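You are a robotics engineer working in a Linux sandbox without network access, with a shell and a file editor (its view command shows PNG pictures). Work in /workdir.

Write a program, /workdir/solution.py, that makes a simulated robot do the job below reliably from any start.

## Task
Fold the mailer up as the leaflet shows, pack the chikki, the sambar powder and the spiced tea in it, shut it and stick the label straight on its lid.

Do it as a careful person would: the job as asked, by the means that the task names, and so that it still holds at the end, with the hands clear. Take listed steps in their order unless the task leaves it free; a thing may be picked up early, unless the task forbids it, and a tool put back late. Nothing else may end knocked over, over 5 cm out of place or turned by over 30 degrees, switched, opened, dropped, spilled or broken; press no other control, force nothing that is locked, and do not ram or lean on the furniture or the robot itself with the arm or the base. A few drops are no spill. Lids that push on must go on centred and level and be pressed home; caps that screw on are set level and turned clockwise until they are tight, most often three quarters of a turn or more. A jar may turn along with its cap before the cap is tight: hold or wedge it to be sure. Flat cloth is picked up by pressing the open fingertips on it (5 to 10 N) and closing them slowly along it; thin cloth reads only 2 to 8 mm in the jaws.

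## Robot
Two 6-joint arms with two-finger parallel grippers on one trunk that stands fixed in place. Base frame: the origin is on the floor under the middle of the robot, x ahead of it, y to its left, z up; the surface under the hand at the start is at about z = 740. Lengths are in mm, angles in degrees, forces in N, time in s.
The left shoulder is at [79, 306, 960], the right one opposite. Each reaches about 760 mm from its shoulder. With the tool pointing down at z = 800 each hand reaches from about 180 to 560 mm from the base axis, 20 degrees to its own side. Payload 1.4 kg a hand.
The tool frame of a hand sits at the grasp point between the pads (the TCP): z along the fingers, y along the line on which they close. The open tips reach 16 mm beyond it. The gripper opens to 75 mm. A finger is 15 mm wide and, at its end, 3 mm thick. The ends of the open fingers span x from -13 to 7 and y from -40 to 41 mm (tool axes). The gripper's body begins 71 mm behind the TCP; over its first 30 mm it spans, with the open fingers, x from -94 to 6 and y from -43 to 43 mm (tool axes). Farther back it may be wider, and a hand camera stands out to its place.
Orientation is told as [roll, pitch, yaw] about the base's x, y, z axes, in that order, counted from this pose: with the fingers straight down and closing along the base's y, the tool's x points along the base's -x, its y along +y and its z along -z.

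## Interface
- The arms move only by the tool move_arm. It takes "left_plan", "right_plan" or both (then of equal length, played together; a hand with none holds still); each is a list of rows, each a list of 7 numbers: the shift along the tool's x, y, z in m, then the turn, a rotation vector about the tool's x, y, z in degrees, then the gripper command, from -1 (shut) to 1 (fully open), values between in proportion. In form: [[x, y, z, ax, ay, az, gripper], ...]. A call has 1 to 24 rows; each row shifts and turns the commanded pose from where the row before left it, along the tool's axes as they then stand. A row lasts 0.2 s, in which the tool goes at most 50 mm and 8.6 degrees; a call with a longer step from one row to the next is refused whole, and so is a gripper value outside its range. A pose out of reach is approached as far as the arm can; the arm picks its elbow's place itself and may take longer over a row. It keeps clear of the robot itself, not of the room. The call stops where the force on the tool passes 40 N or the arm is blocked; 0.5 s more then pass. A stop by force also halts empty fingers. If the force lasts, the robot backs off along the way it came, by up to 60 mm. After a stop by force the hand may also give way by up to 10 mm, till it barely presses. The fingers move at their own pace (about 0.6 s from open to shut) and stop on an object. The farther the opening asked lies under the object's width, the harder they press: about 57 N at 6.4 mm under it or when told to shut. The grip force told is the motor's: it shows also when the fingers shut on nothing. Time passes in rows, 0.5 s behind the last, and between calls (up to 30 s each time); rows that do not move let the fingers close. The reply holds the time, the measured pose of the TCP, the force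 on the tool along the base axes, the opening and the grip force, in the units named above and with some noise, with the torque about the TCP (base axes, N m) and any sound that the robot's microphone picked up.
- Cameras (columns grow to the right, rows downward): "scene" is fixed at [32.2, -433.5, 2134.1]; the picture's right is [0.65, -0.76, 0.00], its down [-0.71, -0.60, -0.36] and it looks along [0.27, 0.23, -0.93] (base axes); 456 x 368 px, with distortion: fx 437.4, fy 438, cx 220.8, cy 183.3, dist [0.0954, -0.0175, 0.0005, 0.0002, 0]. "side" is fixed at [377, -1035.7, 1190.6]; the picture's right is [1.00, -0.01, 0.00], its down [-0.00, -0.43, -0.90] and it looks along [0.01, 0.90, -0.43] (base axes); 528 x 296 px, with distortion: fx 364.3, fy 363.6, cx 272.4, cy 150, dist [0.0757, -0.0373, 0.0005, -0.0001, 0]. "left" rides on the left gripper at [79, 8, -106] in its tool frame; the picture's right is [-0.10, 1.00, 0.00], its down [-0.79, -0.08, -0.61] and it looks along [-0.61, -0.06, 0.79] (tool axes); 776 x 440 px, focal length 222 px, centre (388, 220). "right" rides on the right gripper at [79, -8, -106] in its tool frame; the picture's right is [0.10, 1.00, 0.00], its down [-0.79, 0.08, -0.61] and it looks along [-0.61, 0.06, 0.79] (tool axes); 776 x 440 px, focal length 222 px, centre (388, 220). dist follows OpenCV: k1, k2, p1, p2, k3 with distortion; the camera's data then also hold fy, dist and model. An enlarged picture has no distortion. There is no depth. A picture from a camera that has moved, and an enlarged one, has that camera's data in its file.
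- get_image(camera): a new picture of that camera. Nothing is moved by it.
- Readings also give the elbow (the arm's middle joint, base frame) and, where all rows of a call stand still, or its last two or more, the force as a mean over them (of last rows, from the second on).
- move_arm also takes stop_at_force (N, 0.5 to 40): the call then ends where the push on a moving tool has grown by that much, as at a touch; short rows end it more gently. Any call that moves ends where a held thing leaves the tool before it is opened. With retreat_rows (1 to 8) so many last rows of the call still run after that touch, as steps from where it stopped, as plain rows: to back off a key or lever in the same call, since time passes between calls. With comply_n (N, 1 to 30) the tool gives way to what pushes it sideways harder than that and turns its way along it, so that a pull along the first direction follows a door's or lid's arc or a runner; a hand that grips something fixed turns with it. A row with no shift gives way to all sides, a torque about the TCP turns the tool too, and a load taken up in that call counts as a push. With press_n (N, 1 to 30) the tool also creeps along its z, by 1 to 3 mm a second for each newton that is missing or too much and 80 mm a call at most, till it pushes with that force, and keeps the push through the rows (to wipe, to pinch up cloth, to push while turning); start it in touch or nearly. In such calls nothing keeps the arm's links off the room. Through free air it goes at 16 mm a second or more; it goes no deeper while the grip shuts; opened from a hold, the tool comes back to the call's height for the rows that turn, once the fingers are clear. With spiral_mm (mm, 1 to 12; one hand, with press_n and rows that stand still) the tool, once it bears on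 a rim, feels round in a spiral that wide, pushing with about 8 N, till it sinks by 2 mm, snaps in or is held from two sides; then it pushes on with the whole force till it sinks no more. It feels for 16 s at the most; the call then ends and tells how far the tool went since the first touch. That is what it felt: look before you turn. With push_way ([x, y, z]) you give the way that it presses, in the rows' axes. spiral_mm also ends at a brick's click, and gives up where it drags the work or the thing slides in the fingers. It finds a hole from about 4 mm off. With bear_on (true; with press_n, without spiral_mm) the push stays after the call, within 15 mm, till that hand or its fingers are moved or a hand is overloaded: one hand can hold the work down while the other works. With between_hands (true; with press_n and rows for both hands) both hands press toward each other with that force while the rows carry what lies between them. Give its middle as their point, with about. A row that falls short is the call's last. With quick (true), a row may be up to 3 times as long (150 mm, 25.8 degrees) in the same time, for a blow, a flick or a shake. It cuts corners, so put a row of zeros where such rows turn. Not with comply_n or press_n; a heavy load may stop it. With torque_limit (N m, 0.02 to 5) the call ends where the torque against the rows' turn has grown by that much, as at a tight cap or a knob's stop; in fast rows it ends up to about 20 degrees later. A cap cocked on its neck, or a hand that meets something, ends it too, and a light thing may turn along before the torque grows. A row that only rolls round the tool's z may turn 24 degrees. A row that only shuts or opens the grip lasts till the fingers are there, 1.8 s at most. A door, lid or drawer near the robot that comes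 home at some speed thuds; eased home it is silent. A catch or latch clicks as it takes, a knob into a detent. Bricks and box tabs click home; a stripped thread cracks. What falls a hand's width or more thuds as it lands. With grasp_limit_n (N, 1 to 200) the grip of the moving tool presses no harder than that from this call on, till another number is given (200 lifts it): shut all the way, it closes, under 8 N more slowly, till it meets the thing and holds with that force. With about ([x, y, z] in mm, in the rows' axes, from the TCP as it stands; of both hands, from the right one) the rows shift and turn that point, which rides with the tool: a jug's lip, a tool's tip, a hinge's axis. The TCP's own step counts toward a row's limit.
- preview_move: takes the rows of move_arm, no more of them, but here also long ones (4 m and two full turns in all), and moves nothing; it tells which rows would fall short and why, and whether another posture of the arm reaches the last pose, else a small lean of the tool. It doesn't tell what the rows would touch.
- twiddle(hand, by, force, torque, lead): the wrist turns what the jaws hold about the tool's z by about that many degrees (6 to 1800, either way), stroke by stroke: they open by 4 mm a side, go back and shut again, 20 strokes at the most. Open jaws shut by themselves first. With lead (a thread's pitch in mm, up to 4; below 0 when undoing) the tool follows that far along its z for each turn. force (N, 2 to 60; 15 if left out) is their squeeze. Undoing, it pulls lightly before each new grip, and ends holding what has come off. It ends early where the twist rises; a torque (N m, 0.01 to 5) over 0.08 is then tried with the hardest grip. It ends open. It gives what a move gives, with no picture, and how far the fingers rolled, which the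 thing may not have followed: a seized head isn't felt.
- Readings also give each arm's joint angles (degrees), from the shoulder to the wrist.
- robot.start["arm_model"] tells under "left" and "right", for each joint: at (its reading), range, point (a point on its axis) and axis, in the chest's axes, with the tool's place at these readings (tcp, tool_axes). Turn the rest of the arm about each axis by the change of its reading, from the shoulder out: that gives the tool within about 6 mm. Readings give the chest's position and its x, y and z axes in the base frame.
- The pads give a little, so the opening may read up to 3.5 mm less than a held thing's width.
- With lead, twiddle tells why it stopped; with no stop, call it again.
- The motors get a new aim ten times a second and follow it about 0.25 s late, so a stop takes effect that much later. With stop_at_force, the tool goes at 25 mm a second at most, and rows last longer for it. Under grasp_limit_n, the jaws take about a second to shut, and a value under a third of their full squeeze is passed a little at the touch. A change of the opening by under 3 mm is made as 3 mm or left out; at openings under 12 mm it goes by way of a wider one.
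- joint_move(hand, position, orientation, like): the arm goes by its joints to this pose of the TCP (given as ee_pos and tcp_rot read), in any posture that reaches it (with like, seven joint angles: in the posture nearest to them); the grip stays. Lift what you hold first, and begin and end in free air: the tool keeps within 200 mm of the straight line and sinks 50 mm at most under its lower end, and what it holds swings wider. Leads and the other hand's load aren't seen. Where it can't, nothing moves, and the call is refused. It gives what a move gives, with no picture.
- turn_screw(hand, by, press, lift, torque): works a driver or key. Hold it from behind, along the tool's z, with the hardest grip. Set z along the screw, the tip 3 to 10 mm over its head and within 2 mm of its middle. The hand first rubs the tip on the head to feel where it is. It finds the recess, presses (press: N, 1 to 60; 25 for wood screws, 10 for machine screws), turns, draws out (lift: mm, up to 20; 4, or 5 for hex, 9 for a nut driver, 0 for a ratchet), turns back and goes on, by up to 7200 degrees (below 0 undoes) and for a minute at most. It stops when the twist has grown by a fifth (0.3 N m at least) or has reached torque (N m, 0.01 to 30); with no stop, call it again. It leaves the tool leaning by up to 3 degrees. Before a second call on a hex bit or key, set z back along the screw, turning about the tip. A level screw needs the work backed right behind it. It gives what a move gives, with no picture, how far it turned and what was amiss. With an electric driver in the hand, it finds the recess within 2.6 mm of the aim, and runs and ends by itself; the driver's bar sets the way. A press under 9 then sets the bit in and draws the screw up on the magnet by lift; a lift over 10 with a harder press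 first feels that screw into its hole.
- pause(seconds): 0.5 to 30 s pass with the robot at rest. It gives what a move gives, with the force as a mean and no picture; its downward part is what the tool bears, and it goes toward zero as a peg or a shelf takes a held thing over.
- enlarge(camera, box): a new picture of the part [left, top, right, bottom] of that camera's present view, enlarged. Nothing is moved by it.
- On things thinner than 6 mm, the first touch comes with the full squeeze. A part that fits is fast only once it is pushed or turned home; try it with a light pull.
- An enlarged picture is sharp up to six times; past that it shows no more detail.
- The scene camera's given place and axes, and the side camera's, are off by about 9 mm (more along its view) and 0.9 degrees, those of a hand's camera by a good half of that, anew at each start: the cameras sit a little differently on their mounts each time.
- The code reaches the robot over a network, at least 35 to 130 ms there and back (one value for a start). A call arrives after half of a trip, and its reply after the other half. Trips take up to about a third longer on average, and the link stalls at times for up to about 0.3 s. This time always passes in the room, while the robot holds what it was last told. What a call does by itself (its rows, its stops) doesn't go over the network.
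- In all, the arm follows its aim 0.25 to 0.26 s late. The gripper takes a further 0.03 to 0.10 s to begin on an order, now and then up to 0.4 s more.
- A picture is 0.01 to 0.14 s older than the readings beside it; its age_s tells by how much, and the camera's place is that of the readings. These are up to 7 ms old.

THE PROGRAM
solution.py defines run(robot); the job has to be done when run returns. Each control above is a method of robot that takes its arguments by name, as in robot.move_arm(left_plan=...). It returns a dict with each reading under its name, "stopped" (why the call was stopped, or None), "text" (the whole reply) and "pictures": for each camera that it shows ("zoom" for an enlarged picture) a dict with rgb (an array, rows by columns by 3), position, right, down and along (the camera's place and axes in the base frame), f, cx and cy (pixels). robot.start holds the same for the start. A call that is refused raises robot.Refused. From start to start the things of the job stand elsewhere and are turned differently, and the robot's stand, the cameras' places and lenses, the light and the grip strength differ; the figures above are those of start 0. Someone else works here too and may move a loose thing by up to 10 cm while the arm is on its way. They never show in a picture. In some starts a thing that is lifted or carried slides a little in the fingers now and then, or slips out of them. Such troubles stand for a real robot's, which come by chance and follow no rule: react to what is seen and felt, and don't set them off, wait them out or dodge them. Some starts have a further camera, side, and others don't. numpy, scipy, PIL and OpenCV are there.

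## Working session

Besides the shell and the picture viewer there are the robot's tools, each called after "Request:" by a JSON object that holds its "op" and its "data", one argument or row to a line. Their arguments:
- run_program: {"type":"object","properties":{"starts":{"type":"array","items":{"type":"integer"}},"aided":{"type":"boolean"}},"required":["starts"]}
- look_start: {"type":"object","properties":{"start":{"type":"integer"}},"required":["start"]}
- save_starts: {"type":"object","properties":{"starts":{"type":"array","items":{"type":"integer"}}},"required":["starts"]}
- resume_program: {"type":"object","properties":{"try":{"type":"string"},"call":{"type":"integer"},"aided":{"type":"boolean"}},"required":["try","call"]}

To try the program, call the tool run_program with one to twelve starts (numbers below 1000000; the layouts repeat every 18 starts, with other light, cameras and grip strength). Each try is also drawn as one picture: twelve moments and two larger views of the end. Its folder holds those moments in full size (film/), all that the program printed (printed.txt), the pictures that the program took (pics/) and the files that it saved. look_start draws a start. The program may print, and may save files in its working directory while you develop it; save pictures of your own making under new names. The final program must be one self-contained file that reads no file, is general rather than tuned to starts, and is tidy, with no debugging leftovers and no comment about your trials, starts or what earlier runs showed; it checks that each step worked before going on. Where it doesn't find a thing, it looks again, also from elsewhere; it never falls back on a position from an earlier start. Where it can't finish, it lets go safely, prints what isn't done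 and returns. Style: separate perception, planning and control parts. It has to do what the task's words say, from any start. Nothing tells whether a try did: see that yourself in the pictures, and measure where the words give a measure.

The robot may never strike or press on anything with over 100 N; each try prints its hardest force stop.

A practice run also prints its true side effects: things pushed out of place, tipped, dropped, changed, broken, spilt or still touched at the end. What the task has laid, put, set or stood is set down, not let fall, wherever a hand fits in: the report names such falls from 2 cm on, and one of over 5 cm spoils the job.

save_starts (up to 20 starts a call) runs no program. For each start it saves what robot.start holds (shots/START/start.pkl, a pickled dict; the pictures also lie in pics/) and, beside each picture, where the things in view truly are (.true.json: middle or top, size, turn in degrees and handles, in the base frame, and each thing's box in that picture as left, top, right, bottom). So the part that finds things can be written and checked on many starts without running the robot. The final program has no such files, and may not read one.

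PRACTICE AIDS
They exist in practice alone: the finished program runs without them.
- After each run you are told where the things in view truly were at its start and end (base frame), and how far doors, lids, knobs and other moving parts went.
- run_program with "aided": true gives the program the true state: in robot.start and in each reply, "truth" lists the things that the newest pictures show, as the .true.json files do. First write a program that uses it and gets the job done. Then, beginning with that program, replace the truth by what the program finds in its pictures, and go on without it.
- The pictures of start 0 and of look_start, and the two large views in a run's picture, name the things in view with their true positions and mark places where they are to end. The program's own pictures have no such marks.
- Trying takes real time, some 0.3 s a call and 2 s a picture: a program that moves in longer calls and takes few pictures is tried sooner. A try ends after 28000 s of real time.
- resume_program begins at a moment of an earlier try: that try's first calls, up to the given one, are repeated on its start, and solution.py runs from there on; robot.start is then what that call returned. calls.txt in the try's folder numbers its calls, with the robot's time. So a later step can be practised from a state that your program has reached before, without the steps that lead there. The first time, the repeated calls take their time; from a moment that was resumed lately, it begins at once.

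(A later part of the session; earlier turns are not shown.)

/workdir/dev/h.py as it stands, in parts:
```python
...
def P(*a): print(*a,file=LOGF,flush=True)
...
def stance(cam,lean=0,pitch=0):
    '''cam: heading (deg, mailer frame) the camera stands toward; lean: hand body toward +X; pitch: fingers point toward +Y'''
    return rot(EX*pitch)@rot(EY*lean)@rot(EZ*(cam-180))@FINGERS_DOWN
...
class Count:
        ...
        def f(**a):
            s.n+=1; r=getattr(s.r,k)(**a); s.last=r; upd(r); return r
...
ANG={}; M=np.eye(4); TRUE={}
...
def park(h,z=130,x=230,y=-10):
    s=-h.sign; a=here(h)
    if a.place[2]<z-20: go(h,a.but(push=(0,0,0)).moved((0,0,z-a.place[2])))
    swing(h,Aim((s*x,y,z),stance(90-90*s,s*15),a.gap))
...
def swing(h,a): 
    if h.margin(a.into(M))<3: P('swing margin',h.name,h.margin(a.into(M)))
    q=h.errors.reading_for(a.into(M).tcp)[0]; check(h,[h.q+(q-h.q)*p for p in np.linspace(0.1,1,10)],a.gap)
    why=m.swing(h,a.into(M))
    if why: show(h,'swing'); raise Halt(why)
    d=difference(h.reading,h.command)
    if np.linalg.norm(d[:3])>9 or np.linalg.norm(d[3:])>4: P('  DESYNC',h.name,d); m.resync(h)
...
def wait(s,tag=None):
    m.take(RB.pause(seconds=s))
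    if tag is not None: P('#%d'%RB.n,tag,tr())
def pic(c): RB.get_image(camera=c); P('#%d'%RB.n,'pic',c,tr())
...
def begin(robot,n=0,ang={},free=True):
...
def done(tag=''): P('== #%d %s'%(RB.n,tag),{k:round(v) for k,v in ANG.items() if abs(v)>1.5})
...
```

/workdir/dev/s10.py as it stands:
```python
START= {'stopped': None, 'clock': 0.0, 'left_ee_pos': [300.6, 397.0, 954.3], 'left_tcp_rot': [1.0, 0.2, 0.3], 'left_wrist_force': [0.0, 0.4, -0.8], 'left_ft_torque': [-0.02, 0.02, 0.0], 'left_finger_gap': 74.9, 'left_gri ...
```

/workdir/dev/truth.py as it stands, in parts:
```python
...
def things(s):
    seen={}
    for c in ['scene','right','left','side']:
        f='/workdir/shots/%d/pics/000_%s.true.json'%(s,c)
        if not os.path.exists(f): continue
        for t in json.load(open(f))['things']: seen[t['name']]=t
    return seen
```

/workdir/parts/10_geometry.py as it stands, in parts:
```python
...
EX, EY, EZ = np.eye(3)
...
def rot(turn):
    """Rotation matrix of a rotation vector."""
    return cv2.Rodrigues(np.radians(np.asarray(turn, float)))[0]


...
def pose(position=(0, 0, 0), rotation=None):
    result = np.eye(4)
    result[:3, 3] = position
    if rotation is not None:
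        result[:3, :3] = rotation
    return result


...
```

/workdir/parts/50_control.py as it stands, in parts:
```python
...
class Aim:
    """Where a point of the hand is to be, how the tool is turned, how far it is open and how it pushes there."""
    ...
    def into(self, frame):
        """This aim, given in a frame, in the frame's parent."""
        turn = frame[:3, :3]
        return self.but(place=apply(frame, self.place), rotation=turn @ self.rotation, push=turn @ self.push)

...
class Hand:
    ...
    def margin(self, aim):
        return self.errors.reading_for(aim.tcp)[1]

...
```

View /workdir/start0/pics/000_side.png

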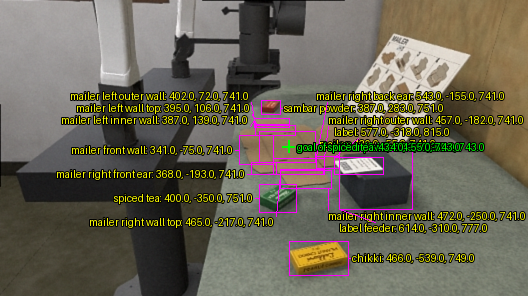

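View /workdir/viz/leaf.png

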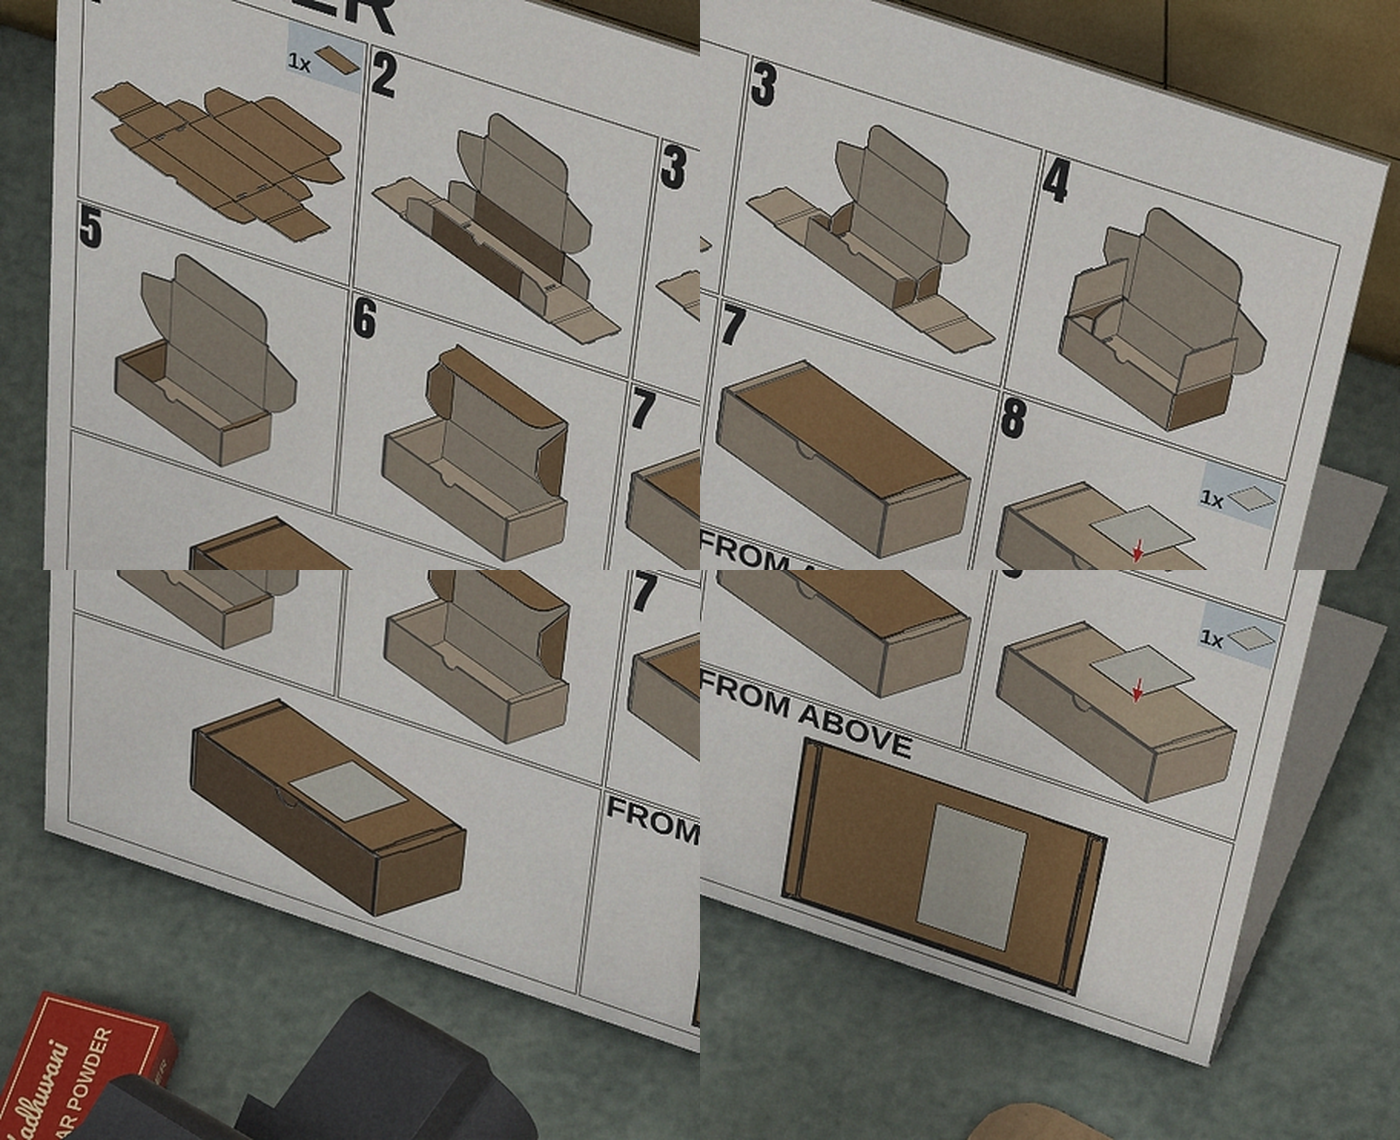

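```bash
cd /workdir && cat dev/cal1.py dev/off.py dev/viz.py dev/last.sh build.sh dev/truth.py; ls runs/040_start10 runs/040_start10/*/ | head -60; cat shots/10/pics/000_scene.true.json | head -c 3000
```

```text
import sys,pickle,glob; sys.path.insert(0,'/workdir/dev')
from kin import *; from base0 import *
from PIL import Image
half=[(0,293.8),(60,293.8),(68.5,292.2),(75.8,287.4),(80.6,280.2),(82.3,271.8),(82.3,236.6),(87.5,236.6),(87.5,230.6),(140.8,211.5),(140.8,173.5),(135,163),(125,149.5),(114,137),(103.5,129.7),(88,124),None,(96,120),(125,117.7),(150,103.5),(150,66),None,(148,60.3),(161.5,60.3),None,(163,56.4),(229.5,52.5),(229.5,44),None,(229.5,18),(229.5,-18),None,(229.5,-44),(229.5,-52.5),(163,-56.4),None,(161.5,-60.3),(148,-60.3),None,(150,-66),(150,-103.5),(125,-117.7),(96,-120),None,(95,-121.3),(11,-121.3),(9.5,-115.8),(5.5,-111.8),(0,-110.3)]
pts=[];tan=[];nrm=[]
for a,b in zip(half,half[1:]):
    if a is None or b is None: continue
    a=np.array(a,float);b=np.array(b,float);L=np.linalg.norm(b-a);n=max(1,int(L/4));t=(b-a)/L
    for i in range(n):
        p=a+(b-a)*(i+.5)/n; o=np.array([-t[1],t[0]])
        for s in (1,-1): pts.append([s*p[0],p[1],3]); tan.append([s*t[0],t[1],0]); nrm.append([s*o[0],o[1],0])
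pts,tan,nrm=map(np.array,(pts,tan,nrm))
def feat(rgb):
    f=cv2.GaussianBlur(rgb.astype(np.float32),(0,0),0.7); s=f.sum(-1)+12
    return (f[...,0]-0.5*f[...,1]-0.5*f[...,2])/s,s
def prj(pic,c,R,P):
    d=(P-c)@R; return d[:,:2]/np.maximum(d[:,2:],1)*pic['f']+[pic['cx'],pic['cy']],d[:,2]
def samp(im,u): return cv2.remap(im,u[...,0].astype(np.float32),u[...,1].astype(np.float32),cv2.INTER_LINEAR,borderMode=cv2.BORDER_REPLICATE)
def fit(pic,c,R,off=0.0):
    ch,lum=feat(pic['rgb']); H,W=ch.shape
    for rng in (30,24,16,10,6,4,3,3):
        P=pts.copy(); P[:,2]=np.where(((c-P)*nrm).sum(1)>0,0,3)
        u,z=prj(pic,c,R,P); t=prj(pic,c,R,P+tan*.1)[0]-u; n=np.c_[-t[:,1],t[:,0]]; n/=np.linalg.norm(n,axis=1)[:,None]+1e-9
        n*=np.sign(((prj(pic,c,R,P+nrm*.1)[0]-u)*n).sum(1))[:,None]
        ok=(z>20)&(u[:,0]>4)&(u[:,1]>4)&(u[:,0]<W-5)&(u[:,1]<H-5)
        s=np.arange(-rng-3,rng+3.1,0.5); U=u[:,None]+n[:,None]*s[None,:,None]-off
        C=samp(ch,U); Lm=samp(lum,U); g=C[:,:-6]-C[:,6:]; g[(Lm[:,6:]<150)|(Lm[:,:-6]<100)|(C[:,:-6]<0.07)|(C[:,6:]>0.06)]=0
        i=np.clip((g*(1-0.3*np.abs(s[3:-3])/rng)).argmax(1),3,g.shape[1]-4); k=np.arange(len(i)); ok&=g[k,i]>0.05
        gg=np.maximum(C[:,:-1]-C[:,1:],0); idx=i[:,None]+np.arange(0,6); w=gg[k[:,None],idx]**2+1e-9; d=(w*(s[idx]+.25)).sum(1)/w.sum(1)
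        tgt=(u*n).sum(1)+d
        for it in range(4):
            def res(x): return (prj(pic,c+x[:3],rodr(x[3:]/200)@R,P[ok])[0]*n[ok]).sum(1)-tgt[ok]
            r=res(np.zeros(6)); J=np.stack([(res(np.eye(6)[j]*.05)-r)/.05 for j in range(6)],1)
            w=1/(1+(r/max(rng/5,.5))**2); Hs=J.T@(J*w[:,None]); x=-np.linalg.solve(Hs+np.eye(6)*0.002*rng**2,J.T@(w*r)); c=c+x[:3];R=rodr(x[3:]/200)@R
    return c,R,r,u[ok],Hs
if __name__=='__main__':
    log,st=pickle.load(open(glob.glob('runs/%s*/log.pkl'%sys.argv[1])[0],'rb'))
    T={t['name']:t for t in st['truth']}; M=ex([0,0,T['mailer']['yaw']]); m=np.array([*T['mailer']['centre'][:2],740.])
    out=[];ims=[]
    for side,p,Rc,r,pic in log:
        c0=(pic['position']-m)@M; R0=M.T@Rot.from_matrix(np.c_[pic['right'],pic['down'],pic['along']]).as_matrix()
        c,R,res,u,Hs=fit(pic,c0,R0,0.5)
        Rt=rpy2R(r[side+'_tcp_rot']); pt=np.array(r[side+'_ee_pos'])
        dR=M@R@R0.T@M.T; tip=M@c+m+dR@(pt-pic['position'])-pt
        print(side[0],len(u),'%.2f'%np.median(np.abs(res)),(np.abs(res)<1).mean().round(2),'cam',M@(c-c0),'rot',rv(dR),'tcp',tip,np.array(r[side+'_joint angles']))
        out.append((side,r,pic['position'],M@R0,M@c+m,M@R,len(u),(np.abs(res)<1).mean(),p,Rc))
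        im=pic['rgb'].copy()
        for q in u: cv2.circle(im,(int(q[0]),int(q[1])),1,(255,0,0),-1)
        ims.append(cv2.resize(im,None,fx=.5,fy=.5,interpolation=cv2.INTER_AREA))
    pickle.dump((out,st),open('viz/cal_%s.pkl'%sys.argv[1],'wb'))
    Image.fromarray(np.vstack([np.hstack(ims[i:i+4]) for i in range(0,16,4)])).save('viz/m.png')
import glob,os
os.chdir('/workdir/viz')
for f in sorted(glob.glob('/workdir/parts/*.py'))+['/workdir/dev/s10.py','/workdir/dev/h.py']: exec(open(f).read())
m=Motion(type('S',(),{'start':START})); L,R=m.hands
def at(x,y,yaw): M[:]=pose((x,y,740),rot(EZ*yaw))
def mg(h,a): return round(h.margin(a.into(M)))
def qq(h,a): return h.errors.reading_for(a.into(M).tcp)[0].round()
import json,glob,sys,numpy as np,cv2
from PIL import Image, ImageDraw
def load(f):
    p=json.load(open(f[:-4]+'.json')); p={k:(np.array(v) if isinstance(v,list) else v) for k,v in p.items()}
    p['rgb']=np.array(Image.open(f).convert('RGB')); return p
def proj(p,P):
    d=np.asarray(P,float)-p['position']; z=d@p['along']; x=d@p['right']/z; y=d@p['down']/z
    if 'dist' in p:
        k1,k2,p1,p2,k3=p['dist']; r=x*x+y*y; g=1+k1*r+k2*r*r+k3*r**3
        x,y=x*g+2*p1*x*y+p2*(r+2*x*x),y*g+p1*(r+2*y*y)+2*p2*x*y
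    return np.stack([p['f']*x+p['cx'],p.get('fy',p['f'])*y+p['cy']],-1)
def montage(fs,out,cols=3,w=456,label=True):
    ims=[Image.open(f).convert('RGB') for f in fs]
    ims=[i.resize((w,int(i.size[1]*w/i.size[0])),Image.LANCZOS) for i in ims]
    rows=[ims[i:i+cols] for i in range(0,len(ims),cols)]
    H=sum(max(i.size[1] for i in r) for r in rows)
    m=Image.new('RGB',(w*min(cols,len(ims)),H)); y=0;k=0
    for r in rows:
        for j,i in enumerate(r):
            if label: ImageDraw.Draw(i).text((3,3),fs[k].split('/')[-1][:-4],fill=(255,255,0))
            m.paste(i,(j*w,y)); k+=1
        y+=max(i.size[1] for i in r)
    m.save(out)
if __name__=='__main__':
    montage(sys.argv[4:],sys.argv[1],int(sys.argv[2]),int(sys.argv[3]))
#!/bin/bash
# show log and montage of the last run: last.sh [cols] [width] [skip]
cd /workdir; d=$(ls -d runs/* | tail -1); date +%T; cut -c1-420 $d/log.txt; tail -3 $d/printed.txt | cut -c1-300
n=$(ls $d/pics/*.png | grep -v /000_ | tail -n +$((${3:-0}+1)) | wc -l); [ $n -gt 0 ] && python3 dev/viz.py viz/m.png ${1:-3} ${2:-480} $(ls $d/pics/*.png | grep -v /000_ | tail -n +$((${3:-0}+1))); true
#!/bin/bash
# usage: build.sh [extra files appended]
cd /workdir; cat parts/*.py "$@" > solution.py; python3 -c "import ast;ast.parse(open('solution.py').read())"
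import json,os,numpy as np
def things(s):
    seen={}
    for c in ['scene','right','left','side']:
        f='/workdir/shots/%d/pics/000_%s.true.json'%(s,c)
        if not os.path.exists(f): continue
        for t in json.load(open(f))['things']: seen[t['name']]=t
    return seen
runs/040_start10:
calls.txt
film
film.png
log.txt
pics
printed.txt
solution.py

runs/040_start10/film/:
00_153s.png
01_153s.png
02_162s.png
03_162s.png
04_175s.png
05_175s.png
06_184s.png
07_184s.png
08_197s.png
09_197s.png
10_205s.png
11_205s.png

runs/040_start10/pics/:
129_left.json
129_left.png
132_scene.json
132_scene.png
{"time_s": 0.0, "things": [{"name": "mailer", "centre": [391.0, -20.0, 741.0], "size": [196.0, 118.0, 3.0], "yaw": -73.0, "tilt": 0, "foot_top_z": [740.0, 743.0], "box": [186, 180, 226, 238]}, {"name": "chikki", "centre": [373.0, -516.0, 749.0], "size": [90.0, 42.0, 18.0], "yaw": -139.0, "tilt": 0, "foot_top_z": [740.0, 758.0], "box": [257, 89, 274, 98]}, {"name": "mailer inside", "top": [395.0, -19.0, 743.0], "size": [152.0, 91.0], "yaw": -73.0}, {"name": "sambar powder", "centre": [370.0, 331.0, 751.0], "size": [85.0, 48.0, 22.0], "yaw": 179.0, "tilt": 0, "foot_top_z": [740.0, 762.0], "box": [152, 299, 184, 327]}, {"name": "spiced tea", "centre": [294.0, -304.0, 751.0], "size": [70.0, 48.0, 22.0], "yaw": -154.0, "tilt": 0, "foot_top_z": [740.0, 762.0], "box": [251, 140, 272, 155]}, {"name": "label", "centre": [545.0, -311.0, 815.0], "size": [60.0, 90.0, 0.0], "yaw": -74.0, "tilt": 0, "foot_top_z": [814.0, 816.0], "box": [185, 105, 212, 123]}, {"name": "mailer right front ear", "centre": [341.0, -162.0, 741.0], "handles": [[351.0, -181.0, 741.0]], "moves": "turns", "axis": [-0.96, -0.29, 0.0], "pivot": [331.0, -137.0, 741.0], "now": -0.0, "shut_open": [90.0, 0.0], "box":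 [227, 170, 243, 185]}, {"name": "mailer right wall top", "centre": [439.0, -178.0, 741.0], "moves": "turns", "axis": [-0.96, -0.29, 0.0], "pivot": [438.0, -174.0, 741.0], "now": 0.0, "shut_open": [90.0, 0.0], "box": [197, 162, 227, 167]}, {"name": "mailer right inner wall", "centre": [449.0, -210.0, 741.0], "handles": [[456.0, -233.0, 741.0]], "moves": "turns", "axis": [-0.96, -0.29, 0.0], "pivot": [440.0, -181.0, 741.0], "now": 0.0, "shut_open": [90.0, 0.0], "box": [197, 147, 228, 165]}, {"name": "mailer right outer wall", "centre": [429.0, -144.0, 741.0], "moves": "turns", "axis": [-0.96, -0.29, 0.0], "pivot": [419.0, -114.0, 741.0], "now": -0.0, "shut_open": [90.0, 0.0], "box": [194, 163, 228, 183]}, {"name": "mailer left inner wall", "centre": [333.0, 170.0, 741.0], "handles": [[326.0, 193.0, 741.0]], "moves": "turns", "axis": [0.96, 0.29, 0.0], "pivot": [342.0, 141.0, 741.0], "now": 0.0, "shut_open": [90.0, 0.0], "box": [183, 255, 218, 279]}, {"name": "mailer front wall", "centre": [304.0, -46.0, 741.0], "moves": "turns", "axis": [-0.29, 0.96, 0.0], "pivot": [334.0, -37.0, 741.0], "now": 0.0, "shut_open": [90.0, 0.0], "box": [221, 183, 244, 239]}, {"name": "mailer left wall top", "centre": [343.0, 138.0, 741.0], "moves": "turns", "axis": [0.96, 0.29, 0.0], "pivot": [344.0, 134.0, 741.0], "now": 0.0, "shut_open": [90.0, 0.0], "box": [185, 254, 218, 259]}, {"name": "mailer right back ear", "centre": [511.0, -110.0, 741.0], "handles": [[514.0, -131.0, 741.0]], "moves": "turns", "axis": [-0.96, -0.29, 0.0], "pivot": [506.0, -84.0, 741.0], "now": 0.0, "shut_open": [90.0, 0.0], "box": [177, 165, 195, 181]}, {"name": "label feeder", "centre": [581.0, -300.0, 777.0], "size": [120.0, 118.0, 75.0], "yaw": -74.0, "tilt": 0, "foot_top_z": [740.0, 815.0], "box": [169, 97, 206,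 139]}, {"
```

```bash
cd /workdir && ls runs/*/pics/*_left.png runs/*/pics/*_right.png | grep -v /000_ | awk -F/ '{print $2}' | uniq -c | tr '\n' ' '; ls runs/006_start10/pics | head -8; python3 dev/viz.py viz/m.png 2 776 $(ls runs/006_start10/pics/*_left.png | sed -n '2p;8p') runs/040_start10/pics/129_left.png $(ls runs/006_start10/pics/*_right.png | sed -n '5p')
```

```text
     32 006_start10       5 007_start10       4 009_start10       7 010_start10       2 011_start10       1 012_start10       1 014_start10       1 015_start10       6 016_start10       1 017_start10       1 019_start10       2 021_start10       1 023_start10       1 024_start10       1 032_start10       1 038_start10       2 039_start10       1 040_start10 000_left.json
000_left.png
000_right.json
000_right.png
000_scene.json
000_scene.png
000_side.json
000_side.png
```

View /workdir/viz/m.png

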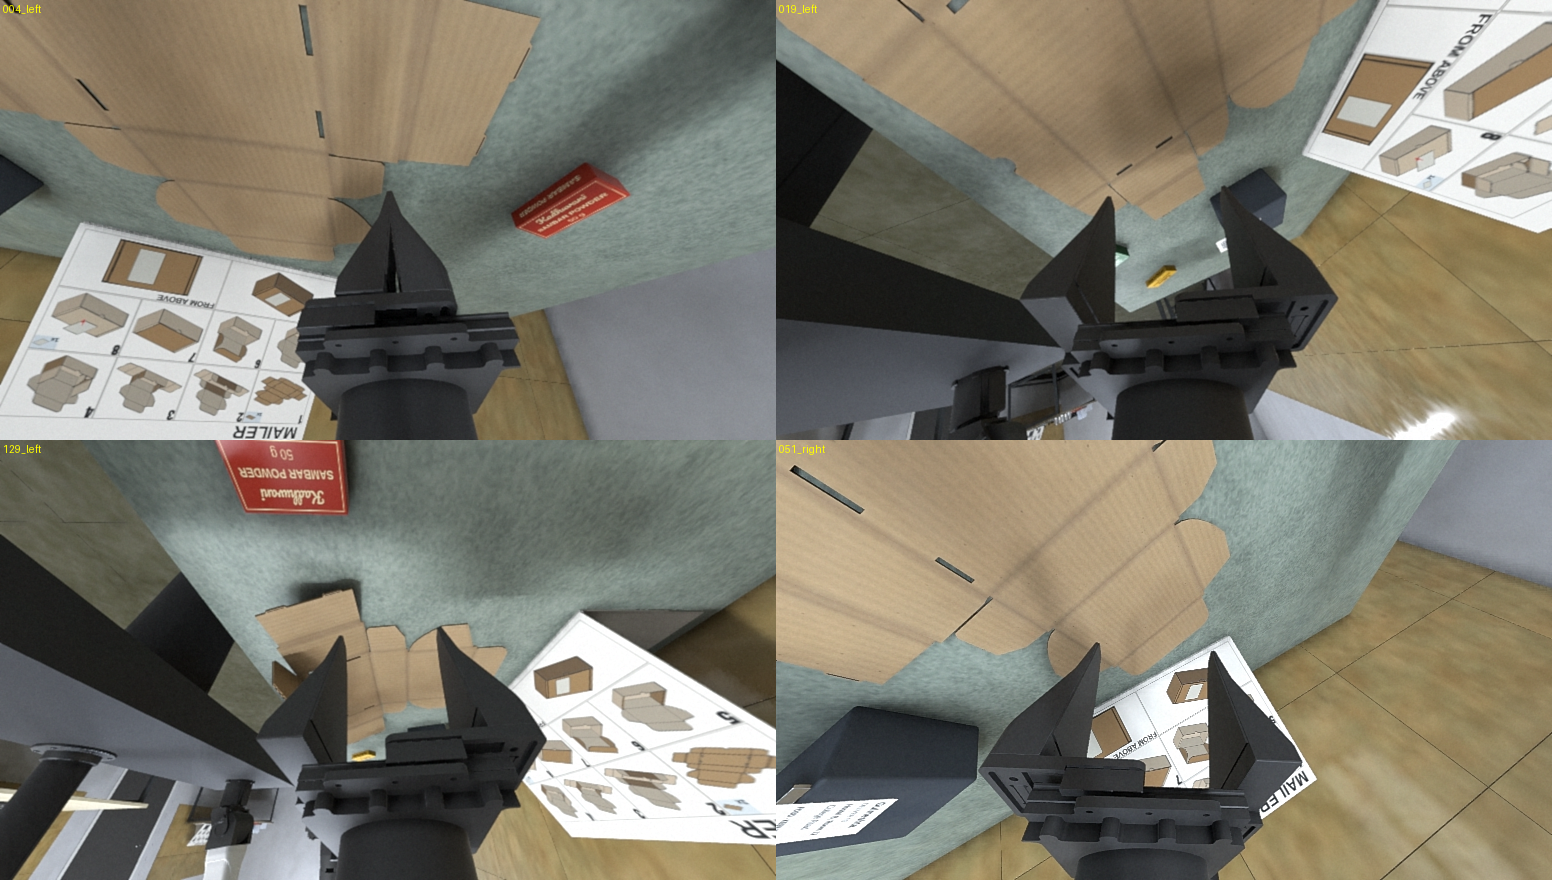

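```bash
cd /workdir && cat > dev/e2.py <<'EOF'
import pickle
def main(robot):
    begin(robot,98,{'front':87.6,('inner',1):13.9,('inner',-1):13.7,'back':18.3}); pic('scene'); M[:]=pose((371,-1.5,740),rot(EZ*-84))
    D=[]
    def rec(c,box=None):
        r=RB.get_image(camera=c) if box is None else RB.enlarge(camera=c,box=box)
        D.append(dict(cam=c,pic=list(r['pictures'].values())[0],reply={k:v for k,v in m.reply.items() if k!='pictures'},truth=dict(TRUE),ang=dict(ANG)))
    park(L); park(R)
    for h in (L,R):
        s=-h.sign
        for (x,y,z,cam,lean,pitch,g) in [(120,0,110,90-90*s,s*10,0,0),(40,20,100,-90,0,-20,75),(-20,0,150,90-90*s,s*20,0,0),(130,120,80,90-90*s,s*30,0,30),(150,-60,90,90-90*s,s*-10,0,0)]:
            a=Aim((s*x,y,z),stance(cam,lean,pitch),g)
            if h.margin(a.into(M))<3: P('skip',x,y); continue
            try: swing(h,a)
            except Halt as e: P(e); continue
            wait(0.5); rec(h.name)
            if g==75: rec(h.name,[308,150,468,240])
            if z==150: rec(h.name,[188,0,588,226])
        park(h)
    rec('scene'); rec('scene',[140,140,280,280]); rec('side',[200,90,380,190])
    pickle.dump((D,START),open('data.pkl','wb')); done()
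EOF
./build.sh dev/s10.py dev/h.py dev/ops.py dev/e2.py; python3 - <<'EOF'
import sys; sys.path.insert(0,'/workdir/dev')
from truth import *
print([things(s)['mailer']['foot_top_z'] for s in range(18) if 'mailer' in things(s)])
EOF
```

```text
[[740.0, 743.0], [740.0, 743.0], [740.0, 743.0], [740.0, 743.0], [740.0, 743.0], [740.0, 743.0], [740.0, 743.0], [740.0, 743.0], [740.0, 743.0], [740.0, 743.0], [740.0, 743.0], [740.0, 743.0], [740.0, 743.0], [740.0, 743.0], [740.0, 743.0], [740.0, 743.0], [740.0, 743.0], [740.0, 743.0]]
```

Request:
{"op": "resume_program", "data": {
  "try": "039_start10",
  "call": 98,
  "aided": true
}}

```text
start 10: the program ran to its end; ended at 216 s after 38 calls; force stops 0; side effects: none; picture: runs/041_start10/film.png
truly, at the start (base frame, mm): mailer middle [391.0, -20.0, 741.0], turned -73.0 degrees; chikki middle [373.0, -516.0, 749.0], turned -139.0 degrees; mailer inside top [395.0, -19.0, 743.0], turned -73.0 degrees; sambar powder middle [370.0, 331.0, 751.0], turned 179.0 degrees; spiced tea middle [294.0, -304.0, 751.0], turned -154.0 degrees; label middle [545.0, -311.0, 815.0], turned -74.0 degrees; mailer right front ear middle [341.0, -162.0, 741.0], turned to -0.0 degrees (shut 90.0, open 0.0); mailer right wall top middle [439.0, -178.0, 741.0], turned to 0.0 degrees (shut 90.0, open 0.0); mailer right inner wall middle [449.0, -210.0, 741.0], turned to 0.0 degrees (shut 90.0, open 0.0); mailer right outer wall middle [429.0, -144.0, 741.0], turned to -0.0 degrees (shut 90.0, open 0.0); mailer left inner wall middle [333.0, 170.0, 741.0], turned to 0.0 degrees (shut 90.0, open 0.0); mailer front wall middle [304.0, -46.0, 741.0], turned to 0.0 degrees (shut 90.0, open 0.0); mailer left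 wall top middle [343.0, 138.0, 741.0], turned to 0.0 degrees (shut 90.0, open 0.0); mailer right back ear middle [511.0, -110.0, 741.0], turned to 0.0 degrees (shut 90.0, open 0.0); label feeder middle [581.0, -300.0, 777.0], turned -74.0 degrees; mailer left outer wall middle [353.0, 104.0, 741.0], turned to -0.0 degrees (shut 90.0, open 0.0)
truly, at the end (base frame, mm): mailer middle [372.0, -1.0, 760.0], turned -84.0 degrees; chikki middle [373.0, -516.0, 749.0], turned -139.0 degrees; mailer inside top [376.0, -1.0, 760.0], turned -84.0 degrees; sambar powder middle [370.0, 331.0, 751.0], turned 179.0 degrees; spiced tea middle [294.0, -304.0, 751.0], turned -154.0 degrees; label middle [545.0, -311.0, 815.0], turned -74.0 degrees; mailer left inner wall middle [353.0, 196.0, 767.0], turned to 13.8 degrees (shut 90.0, open 0.0); mailer right inner wall middle [395.0, -198.0, 766.0], turned to 14.0 degrees (shut 90.0, open 0.0); mailer left wall top middle [354.0, 163.0, 760.0], turned to -0.0 degrees (shut 90.0, open 0.0); mailer left front ear middle [303.0, 113.0, 808.0], turned to -14.1 degrees (shut 90.0, open 0.0); mailer right wall top middle [389.0, -165.0, 760.0], turned to -1.0 degrees (shut 90.0, open 0.0); mailer right front ear middle [329.0, -127.0, 808.0], turned to -14.1 degrees (shut 90.0, open 0.0); mailer left outer wall middle [358.0, 128.0, 760.0], turned to 0.1 degrees (shut 90.0, open 0.0); mailer right outer wall middle [386.0, -130.0, 760.0], turned to 0.1 degrees (shut 90.0, open 0.0); mailer left back ear middle [445.0, 128.0, 742.0], turned to 0.5 degrees (shut 90.0, open 0.0); mailer right back ear middle [471.0, -113.0, 742.0], turned to 0.1 degrees (shut 90.0, open 0.0)
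truly, parts that move: mailer right front ear turns from 90 (shut) to 0 (open) degrees: -0 at the start, -14.1 to -0 on the way, -14.1 at the end; mailer right wall top turns from 90 (shut) to 0 (open) degrees: 0 at the start, -1 to 0 on the way, -1 at the end; mailer right inner wall turns from 90 (shut) to 0 (open) degrees: 0 at the start, 0 to 14 on the way, 14 at the end; mailer right outer wall turns from 90 (shut) to 0 (open) degrees: -0 at the start, -0 to 0.1 on the way, 0.1 at the end; mailer left inner wall turns from 90 (shut) to 0 (open) degrees: 0 at the start, 0 to 13.8 on the way, 13.8 at the end; mailer front wall turns from 90 (shut) to 0 (open) degrees: 0 at the start, 0 to 87.5 on the way, 84.5 at the end; mailer left wall top turns from 90 (shut) to 0 (open) degrees: 0 at the start, 0 to 0 on the way, -0 at the end; mailer right back ear turns from 90 (shut) to 0 (open) degrees: 0 at the start, 0 to 0.1 on the way, 0.1 at the end
```

```bash
cd /workdir && cat runs/041_start10/log.txt; python3 dev/viz.py viz/m.png 3 640 $(ls runs/041_start10/pics/*.png | grep -v /000_ | sed -n '2,7p;11p;17,18p'); ls runs/041_start10/pics/*.png | wc -l; python3 -c "
from PIL import Image; import glob
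print([(f[-12:-4],Image.open(f).size) for f in sorted(glob.glob('runs/041_start10/pics/*.png'))])"
```

```text
#101 pic scene M[374, -1, 761] y-84.0 t19 front=87? i+=14 i-=13 back=18? fe+=-13 fe-=-13
skip 40 20
skip 40 20
== #136  {'front': 84, ('inner', 1): 14, ('inner', -1): 14, 'back': 18, ('front ear', 1): -14, ('front ear', -1): -14}
15
[('130_left', (776, 440)), ('33_scene', (456, 368)), ('138_left', (776, 440)), ('141_left', (776, 440)), ('142_zoom', (776, 440)), ('146_left', (776, 440)), ('149_left', (776, 440)), ('54_right', (776, 440)), ('58_right', (776, 440)), ('159_zoom', (776, 440)), ('62_right', (776, 440)), ('65_right', (776, 440)), ('68_scene', (456, 368)), ('169_zoom', (456, 373)), ('170_zoom', (528, 296))]
```

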